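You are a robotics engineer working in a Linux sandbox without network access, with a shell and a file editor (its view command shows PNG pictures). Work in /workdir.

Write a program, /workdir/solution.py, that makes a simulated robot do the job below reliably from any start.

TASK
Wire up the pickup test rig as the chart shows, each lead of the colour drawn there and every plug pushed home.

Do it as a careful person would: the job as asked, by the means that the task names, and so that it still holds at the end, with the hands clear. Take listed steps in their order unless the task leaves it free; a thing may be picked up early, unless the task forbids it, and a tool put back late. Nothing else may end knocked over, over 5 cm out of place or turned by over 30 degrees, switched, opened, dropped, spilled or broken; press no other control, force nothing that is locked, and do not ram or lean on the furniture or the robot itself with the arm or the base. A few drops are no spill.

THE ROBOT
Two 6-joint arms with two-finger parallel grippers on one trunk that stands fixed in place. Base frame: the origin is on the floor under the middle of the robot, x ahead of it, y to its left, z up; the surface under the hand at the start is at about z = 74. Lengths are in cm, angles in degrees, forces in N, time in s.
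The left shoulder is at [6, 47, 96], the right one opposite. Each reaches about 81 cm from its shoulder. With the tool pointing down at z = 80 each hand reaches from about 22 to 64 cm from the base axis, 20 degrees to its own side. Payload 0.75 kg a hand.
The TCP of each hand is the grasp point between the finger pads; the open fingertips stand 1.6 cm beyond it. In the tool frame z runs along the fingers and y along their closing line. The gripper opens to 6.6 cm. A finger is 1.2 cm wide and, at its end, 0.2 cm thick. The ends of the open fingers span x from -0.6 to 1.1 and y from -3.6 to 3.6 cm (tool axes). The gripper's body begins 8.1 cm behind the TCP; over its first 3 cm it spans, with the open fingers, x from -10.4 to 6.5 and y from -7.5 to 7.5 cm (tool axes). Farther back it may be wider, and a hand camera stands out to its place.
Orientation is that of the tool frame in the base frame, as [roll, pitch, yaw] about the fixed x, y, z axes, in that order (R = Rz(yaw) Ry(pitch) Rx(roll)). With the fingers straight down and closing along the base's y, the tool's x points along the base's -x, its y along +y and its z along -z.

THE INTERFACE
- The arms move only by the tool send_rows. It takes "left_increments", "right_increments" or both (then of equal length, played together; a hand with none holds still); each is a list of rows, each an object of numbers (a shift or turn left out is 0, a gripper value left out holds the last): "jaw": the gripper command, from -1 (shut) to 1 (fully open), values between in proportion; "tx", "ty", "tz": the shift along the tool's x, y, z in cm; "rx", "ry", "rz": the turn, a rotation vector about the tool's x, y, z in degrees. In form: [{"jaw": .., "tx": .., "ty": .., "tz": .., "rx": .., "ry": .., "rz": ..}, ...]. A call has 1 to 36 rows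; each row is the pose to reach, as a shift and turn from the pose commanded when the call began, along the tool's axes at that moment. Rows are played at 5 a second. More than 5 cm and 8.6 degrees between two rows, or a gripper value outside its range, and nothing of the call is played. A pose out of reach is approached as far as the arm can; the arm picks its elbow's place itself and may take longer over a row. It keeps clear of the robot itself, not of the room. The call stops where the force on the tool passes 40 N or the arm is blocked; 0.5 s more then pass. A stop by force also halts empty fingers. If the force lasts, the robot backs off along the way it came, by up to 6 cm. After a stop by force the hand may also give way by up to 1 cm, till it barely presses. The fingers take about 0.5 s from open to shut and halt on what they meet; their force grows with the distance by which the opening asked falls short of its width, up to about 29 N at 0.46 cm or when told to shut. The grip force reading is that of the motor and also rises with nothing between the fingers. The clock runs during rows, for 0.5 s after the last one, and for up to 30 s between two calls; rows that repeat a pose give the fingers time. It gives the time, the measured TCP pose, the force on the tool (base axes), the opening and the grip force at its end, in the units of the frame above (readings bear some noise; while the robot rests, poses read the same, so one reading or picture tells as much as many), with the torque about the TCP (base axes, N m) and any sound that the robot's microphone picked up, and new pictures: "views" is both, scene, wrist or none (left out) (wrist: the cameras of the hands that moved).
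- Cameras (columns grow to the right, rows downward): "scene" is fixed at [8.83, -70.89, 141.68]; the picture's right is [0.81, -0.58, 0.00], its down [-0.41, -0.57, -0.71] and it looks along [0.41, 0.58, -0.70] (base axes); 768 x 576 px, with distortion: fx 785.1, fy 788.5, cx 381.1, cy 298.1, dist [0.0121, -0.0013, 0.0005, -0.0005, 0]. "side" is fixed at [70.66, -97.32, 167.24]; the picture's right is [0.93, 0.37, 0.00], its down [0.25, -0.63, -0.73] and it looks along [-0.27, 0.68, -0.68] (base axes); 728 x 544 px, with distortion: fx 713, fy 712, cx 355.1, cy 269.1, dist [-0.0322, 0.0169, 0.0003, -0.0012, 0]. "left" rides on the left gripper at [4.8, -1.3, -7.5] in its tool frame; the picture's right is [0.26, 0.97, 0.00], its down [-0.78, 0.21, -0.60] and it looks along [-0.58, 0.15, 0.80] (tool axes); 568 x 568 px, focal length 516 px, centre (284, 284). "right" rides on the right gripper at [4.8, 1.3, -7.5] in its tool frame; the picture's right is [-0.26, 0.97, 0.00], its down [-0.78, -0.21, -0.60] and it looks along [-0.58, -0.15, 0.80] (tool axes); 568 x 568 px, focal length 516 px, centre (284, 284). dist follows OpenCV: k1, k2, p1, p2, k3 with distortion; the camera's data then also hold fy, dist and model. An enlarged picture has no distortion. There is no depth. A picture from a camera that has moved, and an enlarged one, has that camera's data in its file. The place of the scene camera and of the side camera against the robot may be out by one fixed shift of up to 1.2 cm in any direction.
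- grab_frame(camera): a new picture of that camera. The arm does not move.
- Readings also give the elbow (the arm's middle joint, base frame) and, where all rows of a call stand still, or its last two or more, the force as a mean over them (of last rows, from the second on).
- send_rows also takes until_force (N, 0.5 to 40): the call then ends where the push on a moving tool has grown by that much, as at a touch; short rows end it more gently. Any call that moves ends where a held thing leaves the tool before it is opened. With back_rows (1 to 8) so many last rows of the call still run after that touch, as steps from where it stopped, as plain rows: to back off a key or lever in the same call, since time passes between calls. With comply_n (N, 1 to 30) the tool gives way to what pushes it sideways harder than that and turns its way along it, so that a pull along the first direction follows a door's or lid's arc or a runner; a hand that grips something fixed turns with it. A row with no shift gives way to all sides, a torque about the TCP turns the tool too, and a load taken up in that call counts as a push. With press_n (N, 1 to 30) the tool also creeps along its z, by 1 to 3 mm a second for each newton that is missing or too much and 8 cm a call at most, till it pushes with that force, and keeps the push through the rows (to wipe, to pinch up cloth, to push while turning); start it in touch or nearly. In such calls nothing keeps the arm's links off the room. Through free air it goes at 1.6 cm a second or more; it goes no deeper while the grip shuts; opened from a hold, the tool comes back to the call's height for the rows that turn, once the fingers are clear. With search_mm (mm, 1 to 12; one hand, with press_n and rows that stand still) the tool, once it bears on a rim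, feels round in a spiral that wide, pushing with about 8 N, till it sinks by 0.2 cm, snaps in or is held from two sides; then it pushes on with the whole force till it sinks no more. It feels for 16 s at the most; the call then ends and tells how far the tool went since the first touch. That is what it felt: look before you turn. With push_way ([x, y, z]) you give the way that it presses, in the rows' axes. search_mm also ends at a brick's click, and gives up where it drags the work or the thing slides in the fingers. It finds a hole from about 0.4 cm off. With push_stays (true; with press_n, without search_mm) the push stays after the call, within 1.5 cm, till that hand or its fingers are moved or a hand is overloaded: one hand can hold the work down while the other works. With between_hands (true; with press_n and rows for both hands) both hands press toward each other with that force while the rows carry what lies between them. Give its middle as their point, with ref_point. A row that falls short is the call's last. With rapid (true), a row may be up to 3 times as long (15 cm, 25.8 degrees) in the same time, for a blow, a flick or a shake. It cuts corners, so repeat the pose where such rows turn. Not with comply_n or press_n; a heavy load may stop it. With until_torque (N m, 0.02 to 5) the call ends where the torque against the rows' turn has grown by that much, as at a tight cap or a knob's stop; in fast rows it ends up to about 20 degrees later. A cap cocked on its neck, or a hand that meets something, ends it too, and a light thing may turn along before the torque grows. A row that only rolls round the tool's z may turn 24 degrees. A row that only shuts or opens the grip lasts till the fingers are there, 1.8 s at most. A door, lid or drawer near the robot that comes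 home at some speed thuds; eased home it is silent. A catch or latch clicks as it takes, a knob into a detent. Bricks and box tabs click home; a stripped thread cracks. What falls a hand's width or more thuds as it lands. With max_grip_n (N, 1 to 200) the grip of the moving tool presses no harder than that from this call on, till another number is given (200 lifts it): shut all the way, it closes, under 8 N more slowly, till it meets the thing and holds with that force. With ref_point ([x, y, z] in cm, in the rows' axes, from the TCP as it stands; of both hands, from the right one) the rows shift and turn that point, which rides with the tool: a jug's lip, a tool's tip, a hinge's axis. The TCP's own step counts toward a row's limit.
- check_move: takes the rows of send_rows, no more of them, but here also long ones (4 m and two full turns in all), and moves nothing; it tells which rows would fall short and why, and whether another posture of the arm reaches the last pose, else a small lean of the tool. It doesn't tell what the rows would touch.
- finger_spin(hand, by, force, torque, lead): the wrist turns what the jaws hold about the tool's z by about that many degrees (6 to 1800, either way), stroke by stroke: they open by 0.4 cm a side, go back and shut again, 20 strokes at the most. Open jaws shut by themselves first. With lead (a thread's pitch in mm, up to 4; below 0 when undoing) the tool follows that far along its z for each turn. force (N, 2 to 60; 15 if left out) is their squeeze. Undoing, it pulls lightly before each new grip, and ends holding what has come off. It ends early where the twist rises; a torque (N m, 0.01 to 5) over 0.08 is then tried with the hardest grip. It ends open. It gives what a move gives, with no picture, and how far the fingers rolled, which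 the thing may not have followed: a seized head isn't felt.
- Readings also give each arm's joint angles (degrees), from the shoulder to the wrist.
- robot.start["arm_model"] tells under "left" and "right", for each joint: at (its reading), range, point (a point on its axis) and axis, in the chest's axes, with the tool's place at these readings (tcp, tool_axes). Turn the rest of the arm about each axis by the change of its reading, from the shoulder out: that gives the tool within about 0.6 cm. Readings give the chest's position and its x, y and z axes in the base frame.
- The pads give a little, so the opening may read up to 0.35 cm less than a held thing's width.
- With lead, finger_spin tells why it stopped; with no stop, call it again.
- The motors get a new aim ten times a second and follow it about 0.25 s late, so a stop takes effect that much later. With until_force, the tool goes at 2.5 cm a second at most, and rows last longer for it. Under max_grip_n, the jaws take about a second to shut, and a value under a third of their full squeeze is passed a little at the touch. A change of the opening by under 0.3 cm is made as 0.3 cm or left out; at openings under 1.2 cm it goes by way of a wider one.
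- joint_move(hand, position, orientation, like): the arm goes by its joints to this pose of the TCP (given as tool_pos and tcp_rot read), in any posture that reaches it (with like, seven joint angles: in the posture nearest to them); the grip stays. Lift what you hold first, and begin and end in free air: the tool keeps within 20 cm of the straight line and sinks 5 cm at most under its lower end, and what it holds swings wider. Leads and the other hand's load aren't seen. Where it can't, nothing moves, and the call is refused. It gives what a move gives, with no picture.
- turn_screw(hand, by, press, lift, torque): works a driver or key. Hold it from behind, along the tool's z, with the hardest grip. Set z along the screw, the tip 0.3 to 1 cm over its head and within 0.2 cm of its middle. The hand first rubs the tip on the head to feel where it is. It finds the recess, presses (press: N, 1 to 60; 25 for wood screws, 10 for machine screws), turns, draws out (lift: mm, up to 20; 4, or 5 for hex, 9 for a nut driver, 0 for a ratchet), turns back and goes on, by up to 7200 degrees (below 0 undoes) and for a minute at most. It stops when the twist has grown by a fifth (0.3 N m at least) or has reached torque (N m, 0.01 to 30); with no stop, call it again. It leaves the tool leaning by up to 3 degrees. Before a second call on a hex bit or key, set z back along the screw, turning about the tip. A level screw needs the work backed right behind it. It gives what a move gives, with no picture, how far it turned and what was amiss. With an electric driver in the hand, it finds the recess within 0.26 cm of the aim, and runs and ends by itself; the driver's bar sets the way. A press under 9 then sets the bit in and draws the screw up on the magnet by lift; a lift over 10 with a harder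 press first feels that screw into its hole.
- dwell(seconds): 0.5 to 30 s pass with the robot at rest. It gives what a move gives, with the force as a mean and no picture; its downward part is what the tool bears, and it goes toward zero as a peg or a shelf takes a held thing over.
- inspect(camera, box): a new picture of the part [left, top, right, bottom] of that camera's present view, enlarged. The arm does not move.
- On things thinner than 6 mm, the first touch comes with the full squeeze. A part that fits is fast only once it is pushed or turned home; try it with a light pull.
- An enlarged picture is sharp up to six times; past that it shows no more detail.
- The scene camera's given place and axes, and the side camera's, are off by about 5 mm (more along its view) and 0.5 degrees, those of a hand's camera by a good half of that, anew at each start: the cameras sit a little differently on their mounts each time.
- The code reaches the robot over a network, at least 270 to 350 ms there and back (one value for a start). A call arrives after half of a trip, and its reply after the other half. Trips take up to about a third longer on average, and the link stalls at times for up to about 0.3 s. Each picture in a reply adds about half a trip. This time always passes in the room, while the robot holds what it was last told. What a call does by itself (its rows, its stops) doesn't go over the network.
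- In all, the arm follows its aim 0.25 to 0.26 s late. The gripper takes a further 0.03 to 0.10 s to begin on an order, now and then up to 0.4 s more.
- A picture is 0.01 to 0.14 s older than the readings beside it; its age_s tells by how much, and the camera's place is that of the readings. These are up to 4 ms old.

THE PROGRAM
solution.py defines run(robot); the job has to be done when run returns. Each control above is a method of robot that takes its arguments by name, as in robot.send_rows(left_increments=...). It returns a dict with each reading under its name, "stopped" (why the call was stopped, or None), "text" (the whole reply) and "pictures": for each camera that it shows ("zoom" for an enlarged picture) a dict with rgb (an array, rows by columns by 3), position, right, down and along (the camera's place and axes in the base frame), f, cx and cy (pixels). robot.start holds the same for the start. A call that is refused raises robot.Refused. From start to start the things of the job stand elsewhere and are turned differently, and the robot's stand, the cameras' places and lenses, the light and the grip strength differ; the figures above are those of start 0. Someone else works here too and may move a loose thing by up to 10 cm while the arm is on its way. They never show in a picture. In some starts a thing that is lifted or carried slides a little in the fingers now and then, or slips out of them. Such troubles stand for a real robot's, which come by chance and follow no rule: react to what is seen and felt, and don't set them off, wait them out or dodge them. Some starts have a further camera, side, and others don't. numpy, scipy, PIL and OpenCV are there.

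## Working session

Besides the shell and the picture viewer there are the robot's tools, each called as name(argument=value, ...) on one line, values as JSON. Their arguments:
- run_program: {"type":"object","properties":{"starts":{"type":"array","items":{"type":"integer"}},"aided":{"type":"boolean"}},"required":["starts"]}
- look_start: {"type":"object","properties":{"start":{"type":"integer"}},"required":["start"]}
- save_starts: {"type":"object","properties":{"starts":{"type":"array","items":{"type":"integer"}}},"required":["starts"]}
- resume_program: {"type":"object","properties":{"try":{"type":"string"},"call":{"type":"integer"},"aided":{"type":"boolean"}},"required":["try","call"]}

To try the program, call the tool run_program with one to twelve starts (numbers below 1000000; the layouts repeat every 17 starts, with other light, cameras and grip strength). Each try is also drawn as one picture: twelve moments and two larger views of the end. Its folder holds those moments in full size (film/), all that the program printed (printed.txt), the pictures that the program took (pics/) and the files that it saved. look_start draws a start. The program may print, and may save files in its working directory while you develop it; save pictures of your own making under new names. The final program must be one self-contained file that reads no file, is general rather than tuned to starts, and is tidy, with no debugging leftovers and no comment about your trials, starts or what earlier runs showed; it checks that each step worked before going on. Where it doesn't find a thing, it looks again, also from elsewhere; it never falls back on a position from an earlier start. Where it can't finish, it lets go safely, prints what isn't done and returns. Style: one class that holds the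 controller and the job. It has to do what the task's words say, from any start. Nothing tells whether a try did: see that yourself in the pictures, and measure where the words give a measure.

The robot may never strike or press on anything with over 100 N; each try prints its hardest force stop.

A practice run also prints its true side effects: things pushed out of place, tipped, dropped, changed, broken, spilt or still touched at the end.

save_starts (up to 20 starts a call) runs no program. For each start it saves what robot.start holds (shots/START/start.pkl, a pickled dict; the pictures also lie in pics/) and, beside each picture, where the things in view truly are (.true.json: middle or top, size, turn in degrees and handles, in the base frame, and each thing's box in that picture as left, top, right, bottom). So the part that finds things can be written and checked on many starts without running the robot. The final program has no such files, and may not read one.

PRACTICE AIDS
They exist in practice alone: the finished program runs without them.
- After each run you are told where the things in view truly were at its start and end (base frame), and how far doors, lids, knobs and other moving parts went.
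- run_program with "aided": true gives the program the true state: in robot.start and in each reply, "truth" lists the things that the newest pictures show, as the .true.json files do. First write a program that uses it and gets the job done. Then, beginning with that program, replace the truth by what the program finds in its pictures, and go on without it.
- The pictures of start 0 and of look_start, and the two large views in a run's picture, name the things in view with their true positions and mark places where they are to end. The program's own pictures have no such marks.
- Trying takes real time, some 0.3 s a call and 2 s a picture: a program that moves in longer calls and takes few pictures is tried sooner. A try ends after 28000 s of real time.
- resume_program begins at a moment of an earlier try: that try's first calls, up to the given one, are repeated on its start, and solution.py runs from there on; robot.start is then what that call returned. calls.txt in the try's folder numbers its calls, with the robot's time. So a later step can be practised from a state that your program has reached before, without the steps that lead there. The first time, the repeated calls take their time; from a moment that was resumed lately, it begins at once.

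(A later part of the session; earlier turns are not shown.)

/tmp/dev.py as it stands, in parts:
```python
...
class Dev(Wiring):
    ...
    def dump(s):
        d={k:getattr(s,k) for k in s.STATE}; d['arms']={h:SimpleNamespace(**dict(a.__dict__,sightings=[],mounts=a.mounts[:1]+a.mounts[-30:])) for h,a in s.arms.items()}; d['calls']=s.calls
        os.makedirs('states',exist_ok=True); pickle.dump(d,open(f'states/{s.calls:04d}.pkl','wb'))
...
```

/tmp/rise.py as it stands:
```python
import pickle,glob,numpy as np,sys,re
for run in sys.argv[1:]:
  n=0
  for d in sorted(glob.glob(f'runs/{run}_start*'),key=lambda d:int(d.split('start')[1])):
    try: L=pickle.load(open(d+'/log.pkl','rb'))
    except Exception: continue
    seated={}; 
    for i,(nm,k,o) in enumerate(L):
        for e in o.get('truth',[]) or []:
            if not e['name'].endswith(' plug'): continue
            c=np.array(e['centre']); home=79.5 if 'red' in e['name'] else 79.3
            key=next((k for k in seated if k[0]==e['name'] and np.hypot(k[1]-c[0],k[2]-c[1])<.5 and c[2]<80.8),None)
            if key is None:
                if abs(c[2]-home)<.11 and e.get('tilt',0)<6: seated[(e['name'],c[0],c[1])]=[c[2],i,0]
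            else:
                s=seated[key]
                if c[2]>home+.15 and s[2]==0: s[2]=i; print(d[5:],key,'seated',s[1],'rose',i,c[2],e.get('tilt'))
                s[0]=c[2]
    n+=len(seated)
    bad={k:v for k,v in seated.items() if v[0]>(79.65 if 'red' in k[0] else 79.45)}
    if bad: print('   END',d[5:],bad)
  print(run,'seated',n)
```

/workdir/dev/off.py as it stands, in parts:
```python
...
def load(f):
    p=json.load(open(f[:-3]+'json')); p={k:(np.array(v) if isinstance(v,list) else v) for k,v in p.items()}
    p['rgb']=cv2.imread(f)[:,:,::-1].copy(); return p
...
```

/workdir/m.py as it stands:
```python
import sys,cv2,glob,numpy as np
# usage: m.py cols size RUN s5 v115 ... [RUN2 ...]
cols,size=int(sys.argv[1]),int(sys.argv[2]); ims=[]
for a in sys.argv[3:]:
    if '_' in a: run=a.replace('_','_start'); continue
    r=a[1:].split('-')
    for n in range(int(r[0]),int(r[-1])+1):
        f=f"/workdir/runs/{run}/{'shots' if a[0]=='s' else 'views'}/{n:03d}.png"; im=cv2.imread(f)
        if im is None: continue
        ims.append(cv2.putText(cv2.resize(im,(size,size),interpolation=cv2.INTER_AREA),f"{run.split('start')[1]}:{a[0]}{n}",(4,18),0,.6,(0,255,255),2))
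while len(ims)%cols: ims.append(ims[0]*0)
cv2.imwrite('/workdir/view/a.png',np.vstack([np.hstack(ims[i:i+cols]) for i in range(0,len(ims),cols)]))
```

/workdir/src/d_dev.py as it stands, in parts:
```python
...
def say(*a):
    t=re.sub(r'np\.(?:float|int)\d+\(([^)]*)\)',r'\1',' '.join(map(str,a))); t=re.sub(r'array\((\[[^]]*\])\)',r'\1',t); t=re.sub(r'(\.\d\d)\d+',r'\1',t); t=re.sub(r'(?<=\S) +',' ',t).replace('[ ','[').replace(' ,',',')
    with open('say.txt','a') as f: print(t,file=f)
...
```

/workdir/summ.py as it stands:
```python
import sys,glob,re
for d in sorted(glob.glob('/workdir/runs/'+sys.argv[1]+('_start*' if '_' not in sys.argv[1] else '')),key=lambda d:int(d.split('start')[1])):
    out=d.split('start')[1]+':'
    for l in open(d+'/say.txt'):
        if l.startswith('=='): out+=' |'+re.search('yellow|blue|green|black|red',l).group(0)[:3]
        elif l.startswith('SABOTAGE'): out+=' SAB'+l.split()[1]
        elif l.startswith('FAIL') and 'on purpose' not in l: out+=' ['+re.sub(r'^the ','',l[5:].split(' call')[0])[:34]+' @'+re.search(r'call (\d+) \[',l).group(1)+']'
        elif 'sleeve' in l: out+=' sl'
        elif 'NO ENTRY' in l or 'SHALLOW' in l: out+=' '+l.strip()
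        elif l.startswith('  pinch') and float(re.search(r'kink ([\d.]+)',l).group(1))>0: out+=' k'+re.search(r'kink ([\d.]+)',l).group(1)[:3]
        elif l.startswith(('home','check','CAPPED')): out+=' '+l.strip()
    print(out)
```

```bash
cd /workdir; python3 summ.py 044; python3 /tmp/rise.py 044 | grep -v rose; for s in 59 68 58; do echo "--- $s"; grep -n -B7 -A1 "held thing left" runs/044_start$s/say.txt | grep -v TEXT | cut -c1-170; done
```

```text
35: |yel |blu SHALLOW |gre |bla sl sl sl sl sl sl [plug does not snap into tone out @351] [right hand does not have the plug @361] |bla SHALLOW [plug has turned in the fingers @474] |bla |red check 0 [] home 14 2026.9
45: |yel |blu |gre |bla |bla |bla |red check 0 [] home 14 1689.5
47: |yel |blu |gre |bla |bla [left hand does not reach that far @363] SHALLOW [plug has turned in the fingers @415] sl sl sl sl sl sl [plug does not snap into tone in @484] [left hand does not have the plug @494] |bla |red check 0 [] home 14 2061.9
48: |yel |blu |gre |bla |bla |bla |red check 0 [] home 14 1644.3
49: |yel |blu |gre |bla |bla |bla |red check 0 [] home 14 1640.4
53: |yel [right hand does not reach that far @50] [right hand does not reach that far @56] |blu |gre |bla |bla |bla |red NO ENTRY [plug has turned in the fingers @553] [left hand does not have the plug @567] k0.4 NO ENTRY NO ENTRY NO ENTRY [plug does not go into battery @665] CAPPED home 12 1999.8
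57: |yel |blu |gre |bla |bla |bla |red check 0 [] home 14 1642.3
58: |yel |blu |gre [stopped in row 1 (right hand): the @188] |bla [stopped in row 9 (left hand): the  @331] sl sl |bla |bla |red check 0 [] home 14 2027.3
59: |yel |blu |gre |bla |bla [left hand does not have the plug @368] [stopped in row 9 (left hand): the  @420] [left hand does not reach that far @428] [left hand does not reach that far @434] [left hand does not reach that far @440] CAPPED home 8 1249.2
61: |yel |blu [plug is no longer there @101] |gre |bla |bla sl |bla |red check 0 [] home 14 1754.1
68: |yel |blu |gre |bla |bla SHALLOW [stopped in row 9 (left hand): the  @369] NO ENTRY [plug has turned in the fingers @417] SHALLOW NO ENTRY [plug has turned in the fingers @481] |bla |red check 0 [] home 14 2094.5
73: |yel |blu |gre |bla |bla |bla |red check 0 [] home 14 1741.7
   END 044_start53 {('red plug', np.float64(51.1), np.float64(11.1)): [np.float64(79.9), 493, 523]}
044 seated 117
--- 59
221-  carried [-0.2 0.2 0.16] [[-0.3, 5.1, 2.0], [0.9, 0.6, 3.0]]
222-  in hand 137 [-0.41 0.03 0.6 ] was [0.18 -0. 1.09] tilt 43.23 50.01 0.51
223-  ref 138 stroke err [0.45 -0.26 0.27] hole [-0.4 0.12 0.27] seen [0.04 0.03 0. ]
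224-  try [0. 0.] got [0. 0.03 -0.01]
225-  try [0. 0.] got [-0.1 -0.05 -0.1 ]
226-   press 5.0 tilt 42.23 [0.23 0.01 -0.11] F [-1.49 0.74 8.1 ] 1.05
227-  try [0.08 -0. ] got [-0.08 0.09 -0.38]
229:FAIL stopped in row 9 (left hand): the held thing left the tool; the commanded pose is now the measured one call 420 [0.0, 1.08]
230-  shot 6
--- 68
215-   shift 8 128
216-   press 9.0 tilt 50.99 [0.28 0.19 -0.49] F [0.77 2.28 9.9 ] 1.04
217-   shift 30 129
218-  SHALLOW
219-   press -3.0 tilt 47.41 [-0.11 -0.33 0.32] F [4.74 -6.57 -4.2 ] 1.02
220-   press -6.0 tilt 47.41 [-0.01 -0.5 1.07] F [4.5 -5.48 -4.2 ] 1.0
221-  in hand 132 [0.7 0.13 1.6 ] was [0.33 0.06 1.27] tilt 45.36 48.36 0.51
223:FAIL stopped in row 9 (left hand): the held thing left the tool; the commanded pose is now the measured one call 369 [0.0, 1.08]
224-  shot 5
--- 58
173- step black [] [] None plug call 305 t 955.1
174-  hanging [120, 121] [([1.25, -0.74, -1.92], [0.04, -0.11, -0.99], 0.77)]
175-  hanging [122, 123] [([-0.01, -0.03, -0.09], [-0.01, -0.16, -0.99], 0.77)]
176-  take -10 1.22 124
177-  take 40 1.09 125
178- step black [] [] plug plug call 330 t 1030.2
179-  approach tone out 84.02 50.06
181:FAIL stopped in row 9 (left hand): the held thing left the tool; the commanded pose is now the measured one call 331 [0.0, 1.09]
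182-  shot 5
--
231-   press 20.0 tilt 51.97 [-0.18 0.06 -0.86] F [-11.78 -4.99 29.8 ] 1.09
232-   press 22.0 tilt 48.40 [-0.21 0.07 -0.85] F [-12.95 -5.27 32.7 ] 1.09
233-  corner 0.14
234-  sleeve 3.55 0.49 150
235-   press 6.0 tilt 52.14 [-0.06 0.16 -0.3 ] F [-5.96 -2.74 10.4 ] 0.49
236-   press 11.0 tilt 53.57 [-0.1 0.12 -0.51] F [-6.95 -3.12 16.7 ] 0.46
237-   press 13.0 tilt 55.71 [-0.06 0.15 -0.61] F [-8.21 -3.36 17.5 ] 0.46
239-  sleeve 3.55 0.53 151
```

```bash
cd /workdir; for s in 59 68 47; do echo "--- $s"; awk '/^== .*tone in/{f=1} /^== .*selector out/{f=0} f' runs/044_start$s/say.txt | grep -v "TEXT\|press\|table views\|found\|pick view\|option" | cut -c1-150 | head -42; done
```

```text
--- 59
== namespace(colour='black', sockets=('tone in', 'volume out'), side='right', worker='left', helper='right', shared=True, carried=False, tried=[]) t 9
 step black [] [] None None call 319 t 932.1
  closed 1.09 opening 3.4 at [0.23 0.13 -0.05] tilt 49.33
 step black [] [] None plug call 330 t 976.4
  hanging [119, 120] [([0.32, -1.05, 1.02], [-0.11, -0.04, -0.99], 0.79)]
  hanging [121, 122] [([-0.01, 0.06, 0. ], [-0.11, -0.04, -0.99], 0.76)]
  take -30 1.03 123
  take -30 0.0 124
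  take -30 1.01 125
  take -30 0.0 126
FAIL the left hand does not have the plug call 368 [0.0, 1.08]
  shot 5
 step black [] [] None plug call 373 t 1080.2
  hanging [127, 128] [([-0.42, -0.99, 0.14], [-0.12, -0.04, -0.99], 0.75)]
  hanging [129, 130] [([0.06, -0.08, 0. ], [-0.13, -0.03, -0.99], 0.79)]
  take -30 0.0 131
  take -30 1.03 132
  take -30 0.0 133
  take -30 1.07 134
 step black [] [] plug plug call 406 t 1151.5
  approach tone in -39.69 20.23
  carried [-0.2 0.2 0.16] [[-0.3, 5.1, 2.0], [0.9, 0.6, 3.0]]
  in hand 137 [-0.41 0.03 0.6 ] was [0.18 -0. 1.09] tilt 43.23 50.01 0.51
  ref 138 stroke err [0.45 -0.26 0.27] hole [-0.4 0.12 0.27] seen [0.04 0.03 0. ]
  try [0. 0.] got [0. 0.03 -0.01]
  try [0. 0.] got [-0.1 -0.05 -0.1 ]
  try [0.08 -0. ] got [-0.08 0.09 -0.38]
FAIL stopped in row 9 (left hand): the held thing left the tool; the commanded pose is now the measured one call 420 [0.0, 1.08]
  shot 6
 step black ['tone in'] ['tone in'] None plug call 427 t 1206.2
  approach tone in -39.69 20.23
FAIL the left hand does not reach that far call 428 [3.0, 1.08]
  shot 7
 step black ['tone in'] ['tone in'] None plug call 433 t 1224.2
  approach tone in -39.69 20.23
FAIL the left hand does not reach that far call 434 [3.0, 1.08]
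  shot 8
 step black ['tone in'] ['tone in'] None plug call 439 t 1242.4
  approach tone in -39.69 20.23
FAIL the left hand does not reach that far call 440 [3.0, 1.08]
  shot 9
CAPPED
--- 68
== namespace(colour='black', sockets=('tone in', 'volume out'), side='right', worker='left', helper='right', shared=True, carried=False, tried=[]) t 9
 step black [] [] None None call 319 t 954.5
  closed 1.08 opening 3.4 at [0.37 -0.02 -0.01] tilt 49.59
 step black [] [] None plug call 331 t 999.7
  hanging [119, 120] [([0.53, -1.37, 0.72], [-0.09, -0.04, -0.99], 0.72)]
  hanging [121, 122] [([0.07, -0.03, -0.02], [-0.1, -0.04, -0.99], 0.8)]
  take -30 1.06 123
 step black [] [] plug plug call 346 t 1058.0
  approach tone in -31.08 30.88
  carried [-0.13 0.03 0.03] [[-1.8, 6.6, 1.1], [0.9, -0.1, 2.9]]
  in hand 126 [0.33 0.06 1.27] was [0.22 -0. 1.17] tilt 48.36 50.17 0.64
  ref 127 stroke err [0.35 -0.17 0.35] hole [-0.56 0.08 0.35] seen [0.1 0.02 0. ]
  try [0. 0.] got [-0.09 -0.07 -0.02]
  try [0.04 -0. ] got [0.04 0.15 -0.13]
  try [0.04 -0. ] got [-0.13 -0.03 -0.28]
   shift 8 128
   shift 30 129
  SHALLOW
  in hand 132 [0.7 0.13 1.6 ] was [0.33 0.06 1.27] tilt 45.36 48.36 0.51
FAIL stopped in row 9 (left hand): the held thing left the tool; the commanded pose is now the measured one call 369 [0.0, 1.08]
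  shot 5
 step black [] [] None plug call 374 t 1131.9
  hanging [133, 134] [([-0.54, -1.86, 0.34], [-0.13, -0.02, -0.99], 0.76)]
  hanging [135, 136] [([0.08, -0.04, 0.02], [-0.1, -0.05, -0.99], 0.79)]
  take -30 1.1 137
 step black [] [] plug plug call 387 t 1177.2
  approach tone in -31.08 30.88
  carried [-0.05 0.21 0.32] [[-1.1, 4.9, 1.2], [0.6, -0.7, 1.2]]
  in hand 140 [0.44 0.04 1.25] was [0.5 -0. 1.3] tilt 50.41 49.98 0.63
  ref 141 stroke err [0.12 -0.27 0.09] hole [-0.16 0.03 0.09] seen [0.11 -0.01 0. ]
  try [0. 0.] got [-0.06 0.01 0.01]
  try [0.08 -0. ] got [0.03 0.01 -0.04]
  try [0.08 -0. ] got [0. 0.02 -0.06]
  try [0.16 -0. ] got [0.08 -0.03 -0.08]
  try [-0.16 0. ] got [-0.12 0.09 -0.09]
  try [0.2 -0. ] got [0.22 -0.02 -0.12]
  NO ENTRY
  in hand 144 [0.39 0.08 1.21] was [0.44 0.04 1.25] tilt 65.07 50.41 0.57
  in hand 147 [0.4 0.08 1.21] was [0.44 0.04 1.25] tilt 64.82 50.41 0.58
  in hand 150 [0.4 0.07 1.21] was [0.44 0.04 1.25] tilt 65.50 50.41 0.56
FAIL the plug has turned in the fingers call 417 [1.08, 1.08]
  shot 6
--- 47
== namespace(colour='black', sockets=('tone in', 'volume out'), side='right', worker='left', helper='right', shared=True, carried=False, tried=[]) t 9
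 step black [] [] None None call 318 t 950.5
  closed 1.08 opening 3.4 at [0.37 0.01 0.04] tilt 49.92
 step black [] [] None plug call 330 t 995.2
  hanging [119, 120] [([0.21, -1.29, 0.99], [-0.12, -0.02, -0.99], 0.74)]
  hanging [121, 122] [([-0.02, 0., -0.01], [-0.12, -0.03, -0.99], 0.7)]
  take -30 1.02 123
  take -30 0.0 124
  take -30 0.0 125
FAIL the left hand does not reach that far call 363 [3.6, 1.08]
  shot 5
 step black [] [] None plug call 368 t 1084.5
  hanging [126, 127] [([-0.25, -1.68, 0.03], [-0.12, -0.03, -0.99], 0.73)]
  hanging [128, 129] [([-0.04, 0.06, 0. ], [-0.13, -0.03, -0.99], 0.71)]
  take -30 0.0 130
  take -30 1.1 131
 step black [] [] plug plug call 384 t 1132.9
  approach tone in -17.30 47.48
  carried [-0.34 0.54 -0.17] [[-1.7, 4.2, 1.2], [1.8, 1.3, 1.9]]
  in hand 134 [-0.36 -0.07 0.7 ] was [0.16 0. 1.14] tilt 48.15 49.87 0.64
  ref 135 stroke err [0.29 -0.27 0.1 ] hole [-0.17 0.02 0.1 ] seen [-0.02 -0.05 0. ]
  try [0. 0.] got [-0.02 -0. -0.04]
  try [0.04 0. ] got [-0.05 0.03 -0.09]
   shift 4 136
   shift 10 137
  SHALLOW
  in hand 140 [-0.81 -0.04 0.3 ] was [-0.36 -0.07 0.7 ] tilt 61.78 48.15 0.44
  in hand 143 [-0.2 0.19 0.66] was [-0.81 -0.04 0.3 ] tilt 29.37 61.78 0.42
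  in hand 146 [-0.24 0.14 0.64] was [-0.81 -0.04 0.3 ] tilt 32.71 61.78 0.42
FAIL the plug has turned in the fingers call 415 [1.08, 1.08]
  shot 6
 step black [] [] plug plug call 416 t 1211.2
 step black [] [] None plug call 420 t 1220.6
  hanging [147, 148] [([-0.67, -1.39, -0.24], [-0.12, -0.01, -0.99], 0.69)]
  hanging [149, 150] [([-0.01, 0.03, 0. ], [-0.12, -0.02, -0.99], 0.72)]
  take -30 1.13 151
 step black [] [] plug plug call 434 t 1264.5
  approach tone in -17.30 47.48
  carried [-0.14 -0.1 0.07] [[-0.4, 5.2, 1.1], [1.3, 0.1, 2.5]]
  in hand 154 [0.07 -0.08 0.96] was [0.18 -0. 1.05] tilt 48.61 49.98 0.63
  ref 155 stroke err [0.47 -0.02 0.16] hole [-0.27 0.04 0.16] seen [-0.05 -0.03 0. ]
  try [0. 0.] got [-0.06 0.06 -0.06]
```

```bash
cd /workdir; python3 m.py 5 340 044_59 v123 v124 v134 v137 v138 s6 044_68 v123 v126 v127 v129 s5 s6 044_47 v123 v134 s6; grep -h "approach tone\|carried" runs/040_start*/say.txt | grep -A1 "approach tone in" | grep -v "^--" | paste - - | cut -c1-140
```

```text
  approach tone in -31.16 30.52	  carried [0.37 0.04 0.26] [[1.1, -0.7, 1.6], [0.0, -0.3, 2.7]]
  approach tone in -44.02 22.41	  carried [0.05 0.34 -0.01] [[-1.2, 5.1, 1.9], [1.5, -0.7, 2.3]]
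  approach tone in -125.44 18.00	  carried [0.15 -0.16 0.08] [[0.6, -1.5, 1.4], [0.4, -0.1, 2.1]]
  approach tone in -20.84 44.30	  carried [-0.02 -0.01 -0.15] [[0.1, 4.9, 2.2], [0.8, -0.4, 3.5]]
  approach tone in -16.18 47.41	  carried [0. -0.01 -0.1 ] [[0.2, -1.3, 2.4], [0.6, -0.8, 1.5]]
  approach tone in -44.68 18.59	  carried [-0.53 0.06 -0.34] [[-1.4, 1.2, 2.0], [1.0, -0.7, 1.4]]
```

View /workdir/view/a.png

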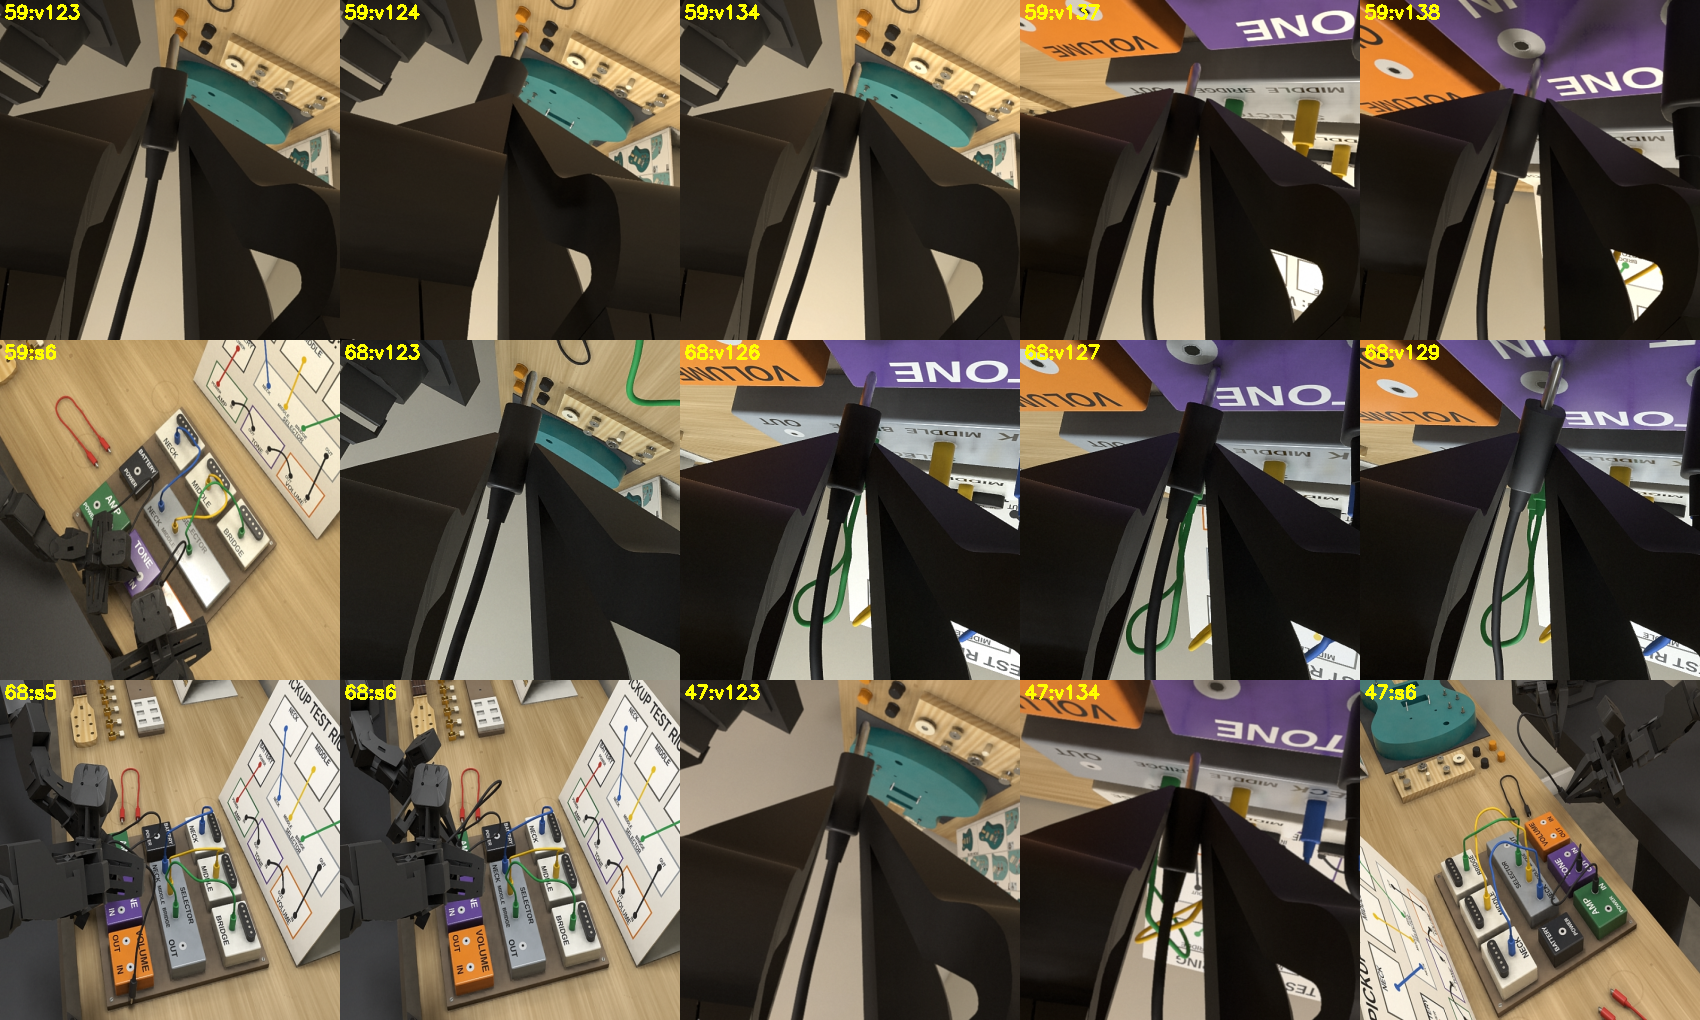

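```bash
cd /workdir; cat > /tmp/rows.py <<'E'
import re,glob,pickle,numpy as np
rows=[]
for d in sorted(glob.glob('runs/04[034]_start*')):
    run=d.split('/')[1]; took=None; hang=None
    for l in open(d+'/say.txt'):
        if l.startswith('=='): col=re.search('yellow|blue|green|black|red',l).group(0)
        if l.startswith(' step'): kind='end' if '[] []' in l else 'second'
        if l.startswith('  hanging'): hang=[int(x) for x in re.search(r'\[(\d+), (\d+)\]',l).groups()]
        if l.startswith('  take'):
            if took: rows.append(dict(took,h=np.nan))
            took=dict(run=run,col=col,hang=hang,n=int(l.split()[3]),way=int(l.split()[1]),w=float(l.split()[2]),kind=kind)
        if (l.startswith('  closed') or l.startswith('FAIL')) and took: rows.append(dict(took,h=np.nan)); took=None
        if l.startswith('  approach') and took: took['sock']=' '.join(l.split()[1:-2])
        if l.startswith('  ref') and took:
            h=float(re.search(r'hole \[([^]]*)\]',l).group(1).split()[0]); rows.append(dict(took,h=h)); took=None
for r in rows: r['hand']=pickle.load(open(f"runs/{r['run']}/views/{r['n']:03d}.pkl",'rb'))['hand']
pickle.dump(rows,open('/tmp/rows.pkl','wb'))
import collections
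g=collections.defaultdict(list)
for r in rows:
    if r['h']==r['h']: g[r['kind'],r['hand'],r['way']>0].append(r['h'])
for k,v in sorted(g.items()): print(k,len(v),np.round([np.mean(v),np.std(v),min(v),max(v)],2))
print(len(rows))
E
python3 /tmp/rows.py; for s in 35 58 61; do echo "--- $s"; awk '/^== .*tone out/{f=1} /^== .*tone in/{f=0} f' runs/044_start$s/say.txt | grep -v "TEXT\|table views\|found\|pick view\|option" | cut -c1-130 | head -$([ $s = 35 ] && echo 36 || echo 8); done
```

```text
('end', 'left', False) 21 [-0.11  0.27 -0.56  0.36]
('end', 'left', True) 3 [ 0.2   0.27 -0.06  0.57]
('end', 'right', False) 27 [ 0.09  0.08 -0.13  0.22]
('end', 'right', True) 3 [0.19 0.12 0.04 0.33]
('second', 'left', False) 42 [ 0.33  0.21 -0.06  0.87]
('second', 'left', True) 39 [ 0.24  0.2  -0.03  1.08]
('second', 'right', False) 29 [ 0.24  0.18 -0.03  0.8 ]
('second', 'right', True) 30 [ 0.19  0.27 -0.28  1.34]
291
--- 35
== namespace(colour='black', sockets=('tone out', 'amp in'), side='left', worker='right', helper='left', shared=True, carried=Fals
 step black [] [] None None call 270 t 799.2
  closed 1.08 opening 3.4 at [0.78 -0.03 -0.04] tilt 50.66
 step black [] [] None plug call 281 t 841.3
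  hanging [104, 105] [([0.03, 2.12, 0.28], [-0.08, 0.02, -1. ], 0.68)]
  hanging [106, 107] [([0.03, -0.04, -0.02], [-0.11, 0.01, -0.99], 0.72), ([-0.77, -0.67, 0.03], [0.47, 0.43, -0.77], 0.51)]
  take -30 1.08 108
 step black [] [] plug plug call 296 t 897.7
  approach tone out 93.21 49.45
  carried [-0.25 -0.17 -0.25] [[-0.1, -1.3, 1.4], [1.3, 1.0, 1.6]]
  in hand 111 [0.06 -0.01 0.97] was [0.26 0. 1.13] tilt 46.56 49.66 0.55
  ref 112 stroke err [0.16 -0.1 0.01] hole [0.03 -0.05 0.01] seen [0.03 -0.05 0. ]
  try [0. 0.] got [0.08 -0.05 -0.03]
  try [-0.04 -0. ] got [-0.24 0.03 -0.08]
   press 5.0 tilt 44.99 [-0.07 0.03 -0.03] F [-4.2 2.49 10.1 ] 1.08
  try [-0.04 -0. ] got [-0.12 0. -0.12]
   press 5.0 tilt 45.17 [-0.05 0.02 -0.04] F [-5.3 1.11 10. ] 1.08
  try [0.04 0.04] got [-0.03 0.03 -0.21]
   press 5.0 tilt 45.22 [0.06 0.04 -0.1 ] F [-3.68 2.23 11.1 ] 1.08
   press 6.0 tilt 47.18 [0.02 -0. -0.35] F [-3.3 1.16 9.5 ] 1.08
   shift 7 113
   press 9.0 tilt 48.61 [-0.01 0.06 -0.47] F [-1.36 0.8 11.7 ] 1.08
   shift 6 114
   press 9.0 tilt 51.46 [-0.02 0.09 -0.61] F [-0.74 0.45 10.5 ] 1.08
   shift 8 115
   press 11.0 tilt 48.61 [-0.04 0.17 -1.11] F [1.51 -0.09 10.6 ] 1.08
   press 13.0 tilt 50.75 [-0.13 0.26 -1.57] F [-5.13 1.52 16.2 ] 1.08
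  corner 0.20
  sleeve 3.55 0.0 116
  sleeve 3.0 0.0 117
  sleeve 2.45 0.0 118
  sleeve 3.55 0.0 119
  sleeve 3.0 0.0 120
  sleeve 2.45 0.0 121
FAIL the plug does not snap into tone out call 351 [1.08, 0.0]
  shot 4
--- 58
== namespace(colour='black', sockets=('tone out', 'amp in'), side='left', worker='right', helper='left', shared=True, carried=Fals
 step black [] [] None None call 293 t 909.0
  closed 1.09 opening 3.4 at [0.63 0.29 -0.11] tilt 50.91
 step black [] [] None plug call 305 t 955.1
  hanging [120, 121] [([1.25, -0.74, -1.92], [0.04, -0.11, -0.99], 0.77)]
  hanging [122, 123] [([-0.01, -0.03, -0.09], [-0.01, -0.16, -0.99], 0.77)]
  take -10 1.22 124
  take 40 1.09 125
--- 61
== namespace(colour='black', sockets=('tone out', 'amp in'), side='left', worker='right', helper='left', shared=True, carried=Fals
 step black [] [] None None call 268 t 810.5
  closed 1.1 opening 3.4 at [0.63 -0.15 -0.08] tilt 49.66
 step black [] [] None plug call 280 t 852.4
  hanging [108, 109] [([-0.96, 1.11, 0.43], [-0.07, 0.08, -0.99], 0.69), ([-0.22, 1.75, 0.36], [0.28, 0.36, -0.89], 0.5)]
  hanging [110, 111] [([-0.04, -0.02, -0.06], [-0.12, 0.03, -0.99], 0.72)]
  take -30 1.15 112
 step black [] [] plug plug call 295 t 908.6
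```

```bash
cd /workdir; awk '/^== .*tone in/{f=1} /^== .*selector out/{f=0} f' runs/044_start35/say.txt | grep -v "TEXT\|table views\|found\|pick view\|option" | cut -c1-130 | sed -n 5,22p;  awk '/^== .*tone in/{f=1} /^== .*selector out/{f=0} f' runs/044_start61/say.txt | grep -v "TEXT\|table views\|found\|pick view\|option" | cut -c1-130 | sed -n 7,30p; python3 m.py 5 340 044_35 v108 v111-113 v115 v116 044_58 v124 v125 s5; python3 - <<'E'
import pickle
L=pickle.load(open('/workdir/runs/044_start58/log.pkl','rb'))
for i in (329,331):
    n,k,o=L[i]
    print(i,n,o['left_tool_pos'],o['left_contact_force'],o['right_tool_pos'],o['right_contact_force'],[(e['centre'],e['tilt']) for e in o.get('truth',[]) if e['name']=='black plug' and e['centre'][2]>85])
E
```

```text
  hanging [142, 143] [([0.59, -1.66, 1.11], [-0.09, -0.03, -1. ], 0.8)]
  hanging [144, 145] [([-0.13, 0.11, -0.03], [-0.09, -0.02, -1. ], 0.78)]
  take -30 1.1 146
 step black [] [] plug plug call 443 t 1282.7
  approach tone in -44.03 22.94
  carried [0.09 -0.33 -0.15] [[-1.0, 4.2, 2.5], [1.1, -0.4, 1.7]]
  in hand 149 [0.3 -0.07 1.32] was [0.15 0. 1.19] tilt 47.06 50.31 0.61
  ref 150 stroke err [0.32 -0.17 0.03] hole [-0.14 -0.15 0.03] seen [-0.08 -0.1 0. ]
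  try [0. 0.] got [-0.03 0.07 -0.01]
  try [0.04 0. ] got [0.09 0.03 -0.05]
  try [-0.04 -0.04] got [-0.04 -0.03 -0.16]
   press 5.0 tilt 45.99 [0.13 -0.05 -0.03] F [-3.72 1.46 8.4 ] 1.08
  try [-0.12 0. ] got [-0.21 0.04 -0.24]
   press 6.0 tilt 47.58 [0.15 0.01 -0.31] F [-3.36 1.48 7.3 ] 1.08
   shift 10 151
  SHALLOW
   press -3.0 tilt 45.44 [0.15 0.16 0.33] F [3.82 -2.76 -4.1 ] 1.08
   press -6.0 tilt 45.44 [0.48 -0.2 1.18] F [5.98 -3.64 -4.7 ] 1.08
  take -20 1.1 133
 step black [] [] plug plug call 364 t 1108.6
  approach tone in -16.99 47.46
  carried [-0.4 0.3 -0.88] [[-1.0, 5.8, 1.4], [-0.1, 0.4, 2.6]]
  in hand 136 [-0.58 0.04 0.74] was [-0.53 0. 0.78] tilt 53.58 49.46 0.73
  ref 137 stroke err [-0.03 -0.21 -0.09] hole [0.36 -0.01 -0.09] seen [0. 0. 0.]
  try [0. 0.] got [0.12 0.06 0.01]
  try [-0.04 -0. ] got [0.06 0.02 0.03]
  try [-0.08 0. ] got [-0.23 0.03 -0.34]
   press 6.0 tilt 55.52 [0. 0.01 -0.73] F [0.17 2.15 6.5 ] 1.1
   shift 0 138
   press 11.0 tilt 56.95 [0.04 -0.01 -0.96] F [-4.17 5.92 16.3 ] 1.1
   press 13.0 tilt 59.09 [0.11 -0.03 -1. ] F [-5.54 6.92 20.1 ] 1.1
   press 13.0 tilt 55.52 [0.1 -0.02 -1.01] F [-6.82 8.65 20.6 ] 1.1
   press 14.0 tilt 61.24 [0.16 -0. -0.98] F [-6.12 6.12 22. ] 1.1
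   press 14.0 tilt 57.67 [0.13 -0.01 -0.98] F [-6.53 8.69 23.2 ] 1.1
   press 15.0 tilt 53.38 [0.07 -0.02 -0.98] F [-7.97 8.87 22.8 ] 1.1
   press 15.0 tilt 57.66 [0.11 -0.02 -0.97] F [-6.24 7.52 21.7 ] 1.1
   press 16.0 tilt 63.38 [0.2 -0.04 -0.98] F [-4.59 7.98 22.8 ] 1.1
   press 17.0 tilt 59.81 [0.16 -0.03 -0.98] F [-6.22 8.03 23.8 ] 1.08
   press 18.0 tilt 56.24 [0.13 -0.01 -1. ] F [-7.76 10.12 26.1 ] 1.08
   press 20.0 tilt 58.38 [0.11 -0.02 -1.02] F [-4.8 7.34 26.5 ] 1.1
   press 22.0 tilt 54.81 [0.07 0.01 -1.01] F [-5.73 10.03 28.5 ] 1.08
  corner 0.12
329 send_rows [43.32, 4.72, 122.2] [-0.7, 0.0, -0.2] [49.74, 1.26, 98.31] [0.5, 2.3, 2.6] [([49.6, 2.4, 97.4], 18), ([43.7, 4.4, 120.4], 2)]
331 send_rows [38.86, 17.55, 110.69] [-0.5, -0.1, -1.4] [41.24, 9.59, 98.11] [-1.7, -2.4, -1.6] [([40.9, 11.0, 97.8], 5)]
```

View /workdir/view/a.png

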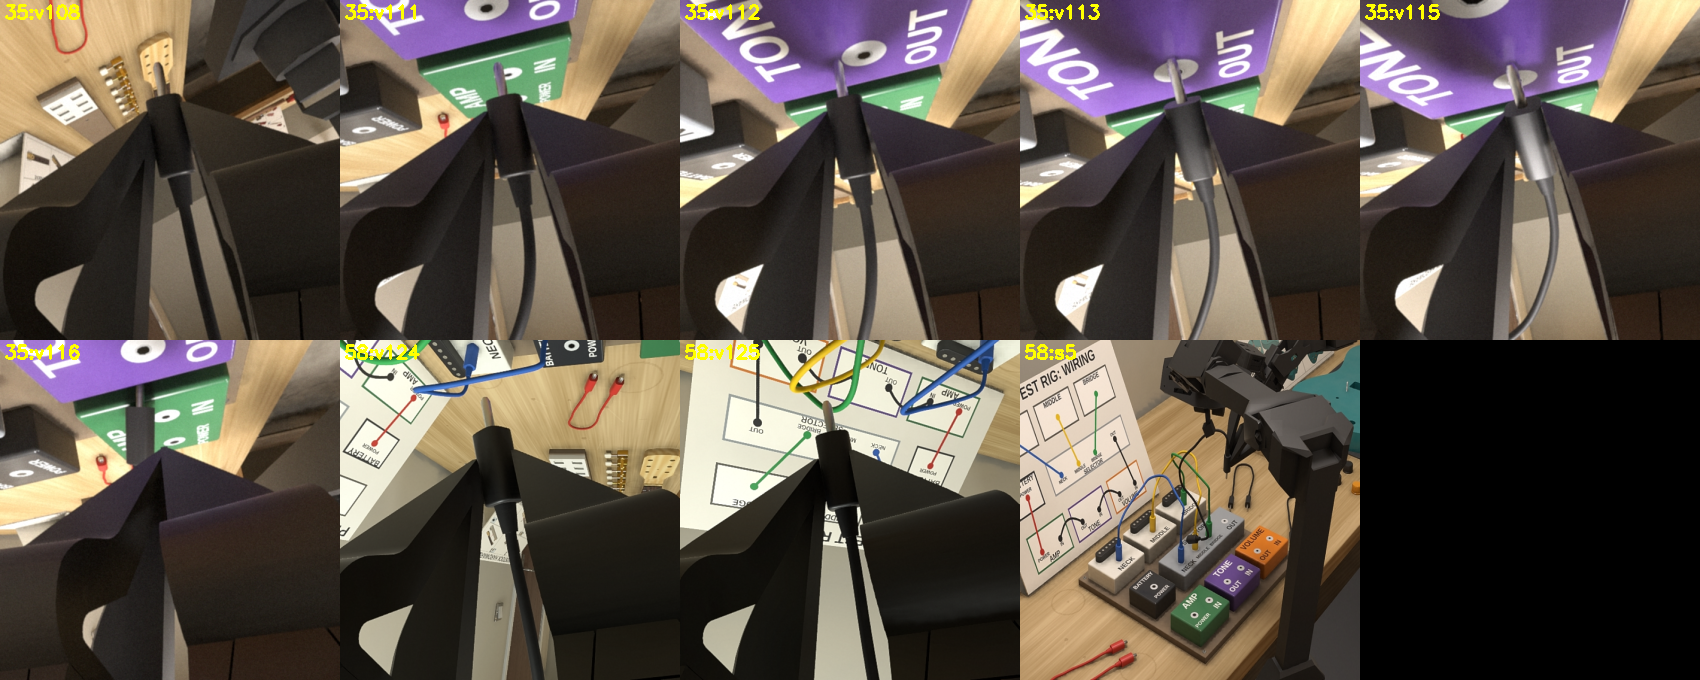

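```bash
cd /workdir; cat > /tmp/hs.py <<'E'
import re,glob,pickle,numpy as np,sys,collections
S=[]
for d in sorted(sum((glob.glob(f'runs/{r}_start*') for r in sys.argv[1:]),[])):
    cur=None
    for l in open(d+'/say.txt'):
        if l.startswith('=='): col=re.search('yellow|blue|green|black|red',l).group(0)
        if l.startswith('  approach'): sock=' '.join(l.split()[1:-2])
        if l.startswith('  ref'):
            cur=dict(run=d[5:],col=col,sock=sock,n=int(l.split()[1]),ev=[],out=None,h=[float(x) for x in re.search(r'hole \[([^]]*)\]',l).group(1).split()]); S.append(cur)
        elif cur and cur['out'] is None:
            if l.startswith('  try'): cur['ev'].append(('t',[float(x) for x in re.search(r'got \[([^]]*)\]',l).group(1).split()]))
            elif l.startswith('   press 5.0'): cur['ev'].append(('p',[float(x) for x in re.search(r'\[([^]]*)\]',l).group(1).split()]))
            elif 'snap' in l and 'TEXT' in l: cur['out']='snap'
            elif 'SHALLOW' in l: cur['out']='SHALLOW'
            elif 'NO ENTRY' in l: cur['out']='NOENTRY'
            elif l.startswith('  corner'): cur['out']='nosnap'
            elif l.startswith('FAIL'): cur['out']='FAIL'
pickle.dump(S,open('/tmp/S.pkl','wb'))
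print(len(S),collections.Counter(s['out'] for s in S))
print('tries',sorted(collections.Counter((sum(e[0]=='t' for e in s['ev']),s['out']) for s in S).items(),key=str))
for s in S:
    if any(e[0]=='p' for e in s['ev'][:-1]) or s['out'] in('SHALLOW','NOENTRY'):
        print(s['run'].replace('start',''),s['sock'][:10],s['n'],' '.join(f"{e[0]}{e[1][2]:.2f}".replace('0.','.') for e in s['ev']),s['out'])
print('ended by press',[(s['ev'][-2][1][2],s['out'][:2]) for s in S if s['ev'] and s['ev'][-1][0]=='p'])
E
python3 /tmp/hs.py 043 044; python3 - <<'E'
import pickle,glob,numpy as np
for d in sorted(glob.glob('/workdir/runs/04[34]_start*')):
    L=pickle.load(open(d+'/log.pkl','rb'))
    print(d.split('start')[1],[round(float(np.median([o[h+'_grip_force'] for n,k,o in L if 'time' in o and 1<o[h+'_gripper_width']<1.3 and o[h+'_grip_force']>8])),1) for h in ('left','right')],end='; ')
E
```

```text
349 Counter({'snap': 320, 'SHALLOW': 12, 'nosnap': 10, 'NOENTRY': 6, 'FAIL': 1})
tries [((0, 'NOENTRY'), 1), ((1, 'SHALLOW'), 6), ((1, 'nosnap'), 5), ((1, 'snap'), 279), ((2, 'SHALLOW'), 3), ((2, 'nosnap'), 2), ((2, 'snap'), 37), ((3, 'FAIL'), 1), ((3, 'SHALLOW'), 1), ((3, 'nosnap'), 1), ((3, 'snap'), 2), ((4, 'SHALLOW'), 2), ((4, 'nosnap'), 1), ((4, 'snap'), 2), ((6, 'NOENTRY'), 5), ((6, 'nosnap'), 1)]
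043_35 volume in 165 t-.08 p-.08 t-.25 SHALLOW
043_38 selector n 66 t-.34 SHALLOW
043_38 selector o 168 t-.20 p-.00 t-.28 snap
043_46 volume out 144 t-.43 SHALLOW
043_48 neck picku 57 t-.07 p-.03 t-.30 snap
043_49 amp in 119 t-.08 p-.02 t-.32 snap
043_49 volume out 146 t-.09 p-.35 SHALLOW
043_49 volume out 151 t-.37 SHALLOW
043_49 volume out 156 t-.40 SHALLOW
043_50 volume out 142 t-.35 SHALLOW
044_35 selector n 66 t.03 t-.09 p-.28 SHALLOW
044_35 tone out 112 t-.03 t-.08 p-.03 t-.12 p-.04 t-.21 p-.10 nosnap
044_35 tone in 150 t-.01 t-.05 t-.16 p-.03 t-.24 SHALLOW
044_47 tone in 135 t-.04 t-.09 p-.14 SHALLOW
044_48 battery 173 t-.06 t-.04 t-.08 p-.10 t-.23 snap
044_49 selector m 41 t-.08 p-.03 t-.35 snap
044_53 amp power 187 t-.08 p-.00 t-.15 p-.05 t-.17 p-.01 t-.18 p-.03 t-.15 p-.05 t-.10 p-.00 NOENTRY
044_53 battery 234 t-.06 t-.05 t-.07 p-.00 t-.07 t-.06 t-.06 NOENTRY
044_53 battery 238 t.03 t.03 t.04 t.02 t.01 t.03 NOENTRY
044_53 battery 242 t.02 t.02 t.01 t.02 t.01 t.02 NOENTRY
044_59 tone in 138 t-.01 t-.10 p-.11 t-.38 FAIL
044_68 tone in 127 t-.02 t-.13 p-.08 t-.28 SHALLOW
044_68 tone in 141 t.01 t-.04 t-.06 t-.08 p-.00 t-.09 p-.02 t-.12 p-.03 NOENTRY
044_68 tone in 159 t-.03 t-.06 t-.13 p-.08 t-.22 p-.08 SHALLOW
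044_68 tone in 167  NOENTRY
044_73 selector n 65 t-.07 p-.01 t-.34 snap
ended by press [(-0.08, 'sn'), (-0.21, 'sn'), (-0.11, 'sn'), (-0.09, 'sn'), (-0.13, 'sn'), (-0.14, 'sn'), (-0.17, 'sn'), (-0.09, 'sn'), (-0.08, 'sn'), (-0.1, 'sn'), (-0.09, 'sn'), (-0.11, 'sn'), (-0.08, 'sn'), (-0.09, 'no'), (-0.09, 'sn'), (-0.11, 'sn'), (-0.1, 'sn'), (-0.09, 'SH'), (-0.2, 'no'), (-0.08, 'sn'), (-0.09, 'SH'), (-0.14, 'sn'), (-0.21, 'no'), (-0.11, 'sn'), (-0.07, 'sn'), (-0.22, 'sn'), (-0.09, 'SH'), (-0.17, 'no'), (-0.07, 'sn'), (-0.08, 'sn'), (-0.09, 'sn'), (-0.12, 'sn'), (-0.22, 'sn'), (-0.12, 'sn'), (-0.08, 'sn'), (-0.07, 'sn'), (-0.19, 'sn'), (-0.1, 'sn'), (-0.1, 'NO'), (-0.09, 'sn'), (-0.12, 'sn'), (-0.1, 'sn'), (-0.09, 'sn'), (-0.21, 'sn'), (-0.12, 'NO'), (-0.22, 'SH'), (-0.08, 'sn')]
21 [33.0, 33.0]; 35 [31.0, 31.0]; 38 [33.0, 33.0]; 42 [25.0, 25.0]; 43 [30.0, 30.0]; 45 [28.0, 28.0]; 46 [25.0, 25.0]; 47 [30.0, 30.0]; 48 [25.0, 25.0]; 49 [24.0, 24.0]; 50 [25.0, 25.0]; 55 [33.0, 33.0]; 35 [31.0, 31.0]; 45 [28.0, 28.0]; 47 [30.0, 30.0]; 48 [25.0, 25.0]; 49 [24.0, 24.0]; 53 [33.0, 33.0]; 57 [33.0, 33.0]; 58 [28.0, 28.0]; 59 [33.0, 33.0]; 61 [28.0, 28.0]; 68 [33.0, 33.0]; 73 [24.0, 24.0]; 
```

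```bash
cd /workdir; awk '/^== .*red/{f=1} f' runs/044_start53/say.txt | grep -v "TEXT\|table views\|found\|pick view\|option\|  try\|press" | cut -c1-150 | sed -n 8,60p; python3 m.py 5 340 044_53 v183 v186 v187 v190 s7 v231 v233 v234 v238 s9
```

```text
 step yellow [] [] plug plug call 46 t 174.5
  approach middle pickup 69.13 50.94
  carried [0.08 -0.16 0.04] [[1.0, 0.2, 1.9], [2.7, -0.5, 1.3]]
  in hand 29 [0.27 0.05 1.13] was [0.18 0. 1.06] tilt 47.27 49.92 0.60
FAIL the right hand does not reach that far call 50 [1.08, 1.08]
  shot 1
 step yellow [] [] plug plug call 52 t 184.1
  approach middle pickup 69.13 50.94
  carried [-0.17 -0.1 -0.06] [[-8.6, -5.9, 1.1], [1.0, -0.1, 2.4]]
  in hand 32 [0.29 0.04 1.15] was [0.27 0.05 1.13] tilt 47.27 47.27 0.61
FAIL the right hand does not reach that far call 56 [1.08, 1.08]
  shot 2
 step yellow [] [] plug plug call 57 t 195.6
  approach middle pickup 69.13 50.94
  carried [0.04 0.04 0.07] [[-6.7, -4.0, 1.1], [-0.7, 0.3, 0.6]]
  in hand 35 [0.29 0.04 1.15] was [0.29 0.04 1.15] tilt 47.61 47.27 0.62
  ref 36 stroke err [0.23 0.03 0.03] hole [-0.16 -0.01 0.03] seen [-0.11 -0. 0. ]
   shift 0 37
  corner 0.77
 step yellow ['middle pickup'] [] None plug call 76 t 247.3
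  approach selector middle -72.16 50.85
  carried [-0.11 -0. -0.03] [[1.3, -0.4, 1.4]]
  in hand 40 [0.48 0.03 1.31] was [0.34 0. 1.19] tilt 50.52 50.18 0.71
  ref 41 stroke err [-0.01 0.06 -0.05] hole [0.13 -0.08 -0.05] seen [0.19 -0.12 0. ]
   shift 0 42
  corner 0.89
  shot 3
== namespace(colour='blue', sockets=('neck pickup', 'selector neck'), side='left', worker='left', helper='right', shared=False, carried=False, tried=[
 step blue [] [] None None call 96 t 294.0
  closed 1.08 opening 3.4 at [0.1 0.38 -0.18] tilt 50.02
 step blue [] [] plug None call 107 t 336.2
  hanging [48, 49] [([0.42, -2.06, -1.31], [-0.04, -0.11, -0.99], 0.77)]
  hanging [50, 51] [([-0.04, -0.03, 0.02], [-0.02, -0.08, -1. ], 0.76)]
  pinch [49.06 2.49 105.09] kink 0.0 azimuth 70 [-0.07 1.07 6.38]
 step blue [] [] plug cord call 117 t 388.4
  approach neck pickup -68.39 50.89
  carried [0.17 0.11 0.44] [[1.6, -1.0, 1.2], [-4.4, -2.8, 1.4]]
  in hand 56 [0.54 0.01 1.37] was [0.38 0. 1.24] tilt 49.33 50.02 0.69
  ref 57 stroke err [0.03 -0.08 -0.05] hole [0.11 -0.01 -0.05] seen [0.09 -0.05 0. ]
   shift 0 58
  corner 0.99
 step blue ['neck pickup'] [] None cord call 135 t 432.3
  hanging [60, 61] [([-0.37, -0.6, 0.39], [-0.07, -0.12, -0.99], 0.77)]
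  take -30 1.2 62
  take 20 1.12 63
 step blue ['neck pickup'] [] plug None call 153 t 475.9
  approach selector neck -74.23 50.71
  carried [0.06 0. 0.12] [[-5.9, 4.0, 1.4]]
  in hand 66 [0.26 0.04 1.2 ] was [0.11 0. 1.08] tilt 49.30 49.99 0.71
  ref 67 stroke err [0.06 -0.1 -0.11] hole [0.39 -0.1 -0.11] seen [0.17 -0.1 0. ]
   shift 0 68
  corner 0.59
  shot 4
```

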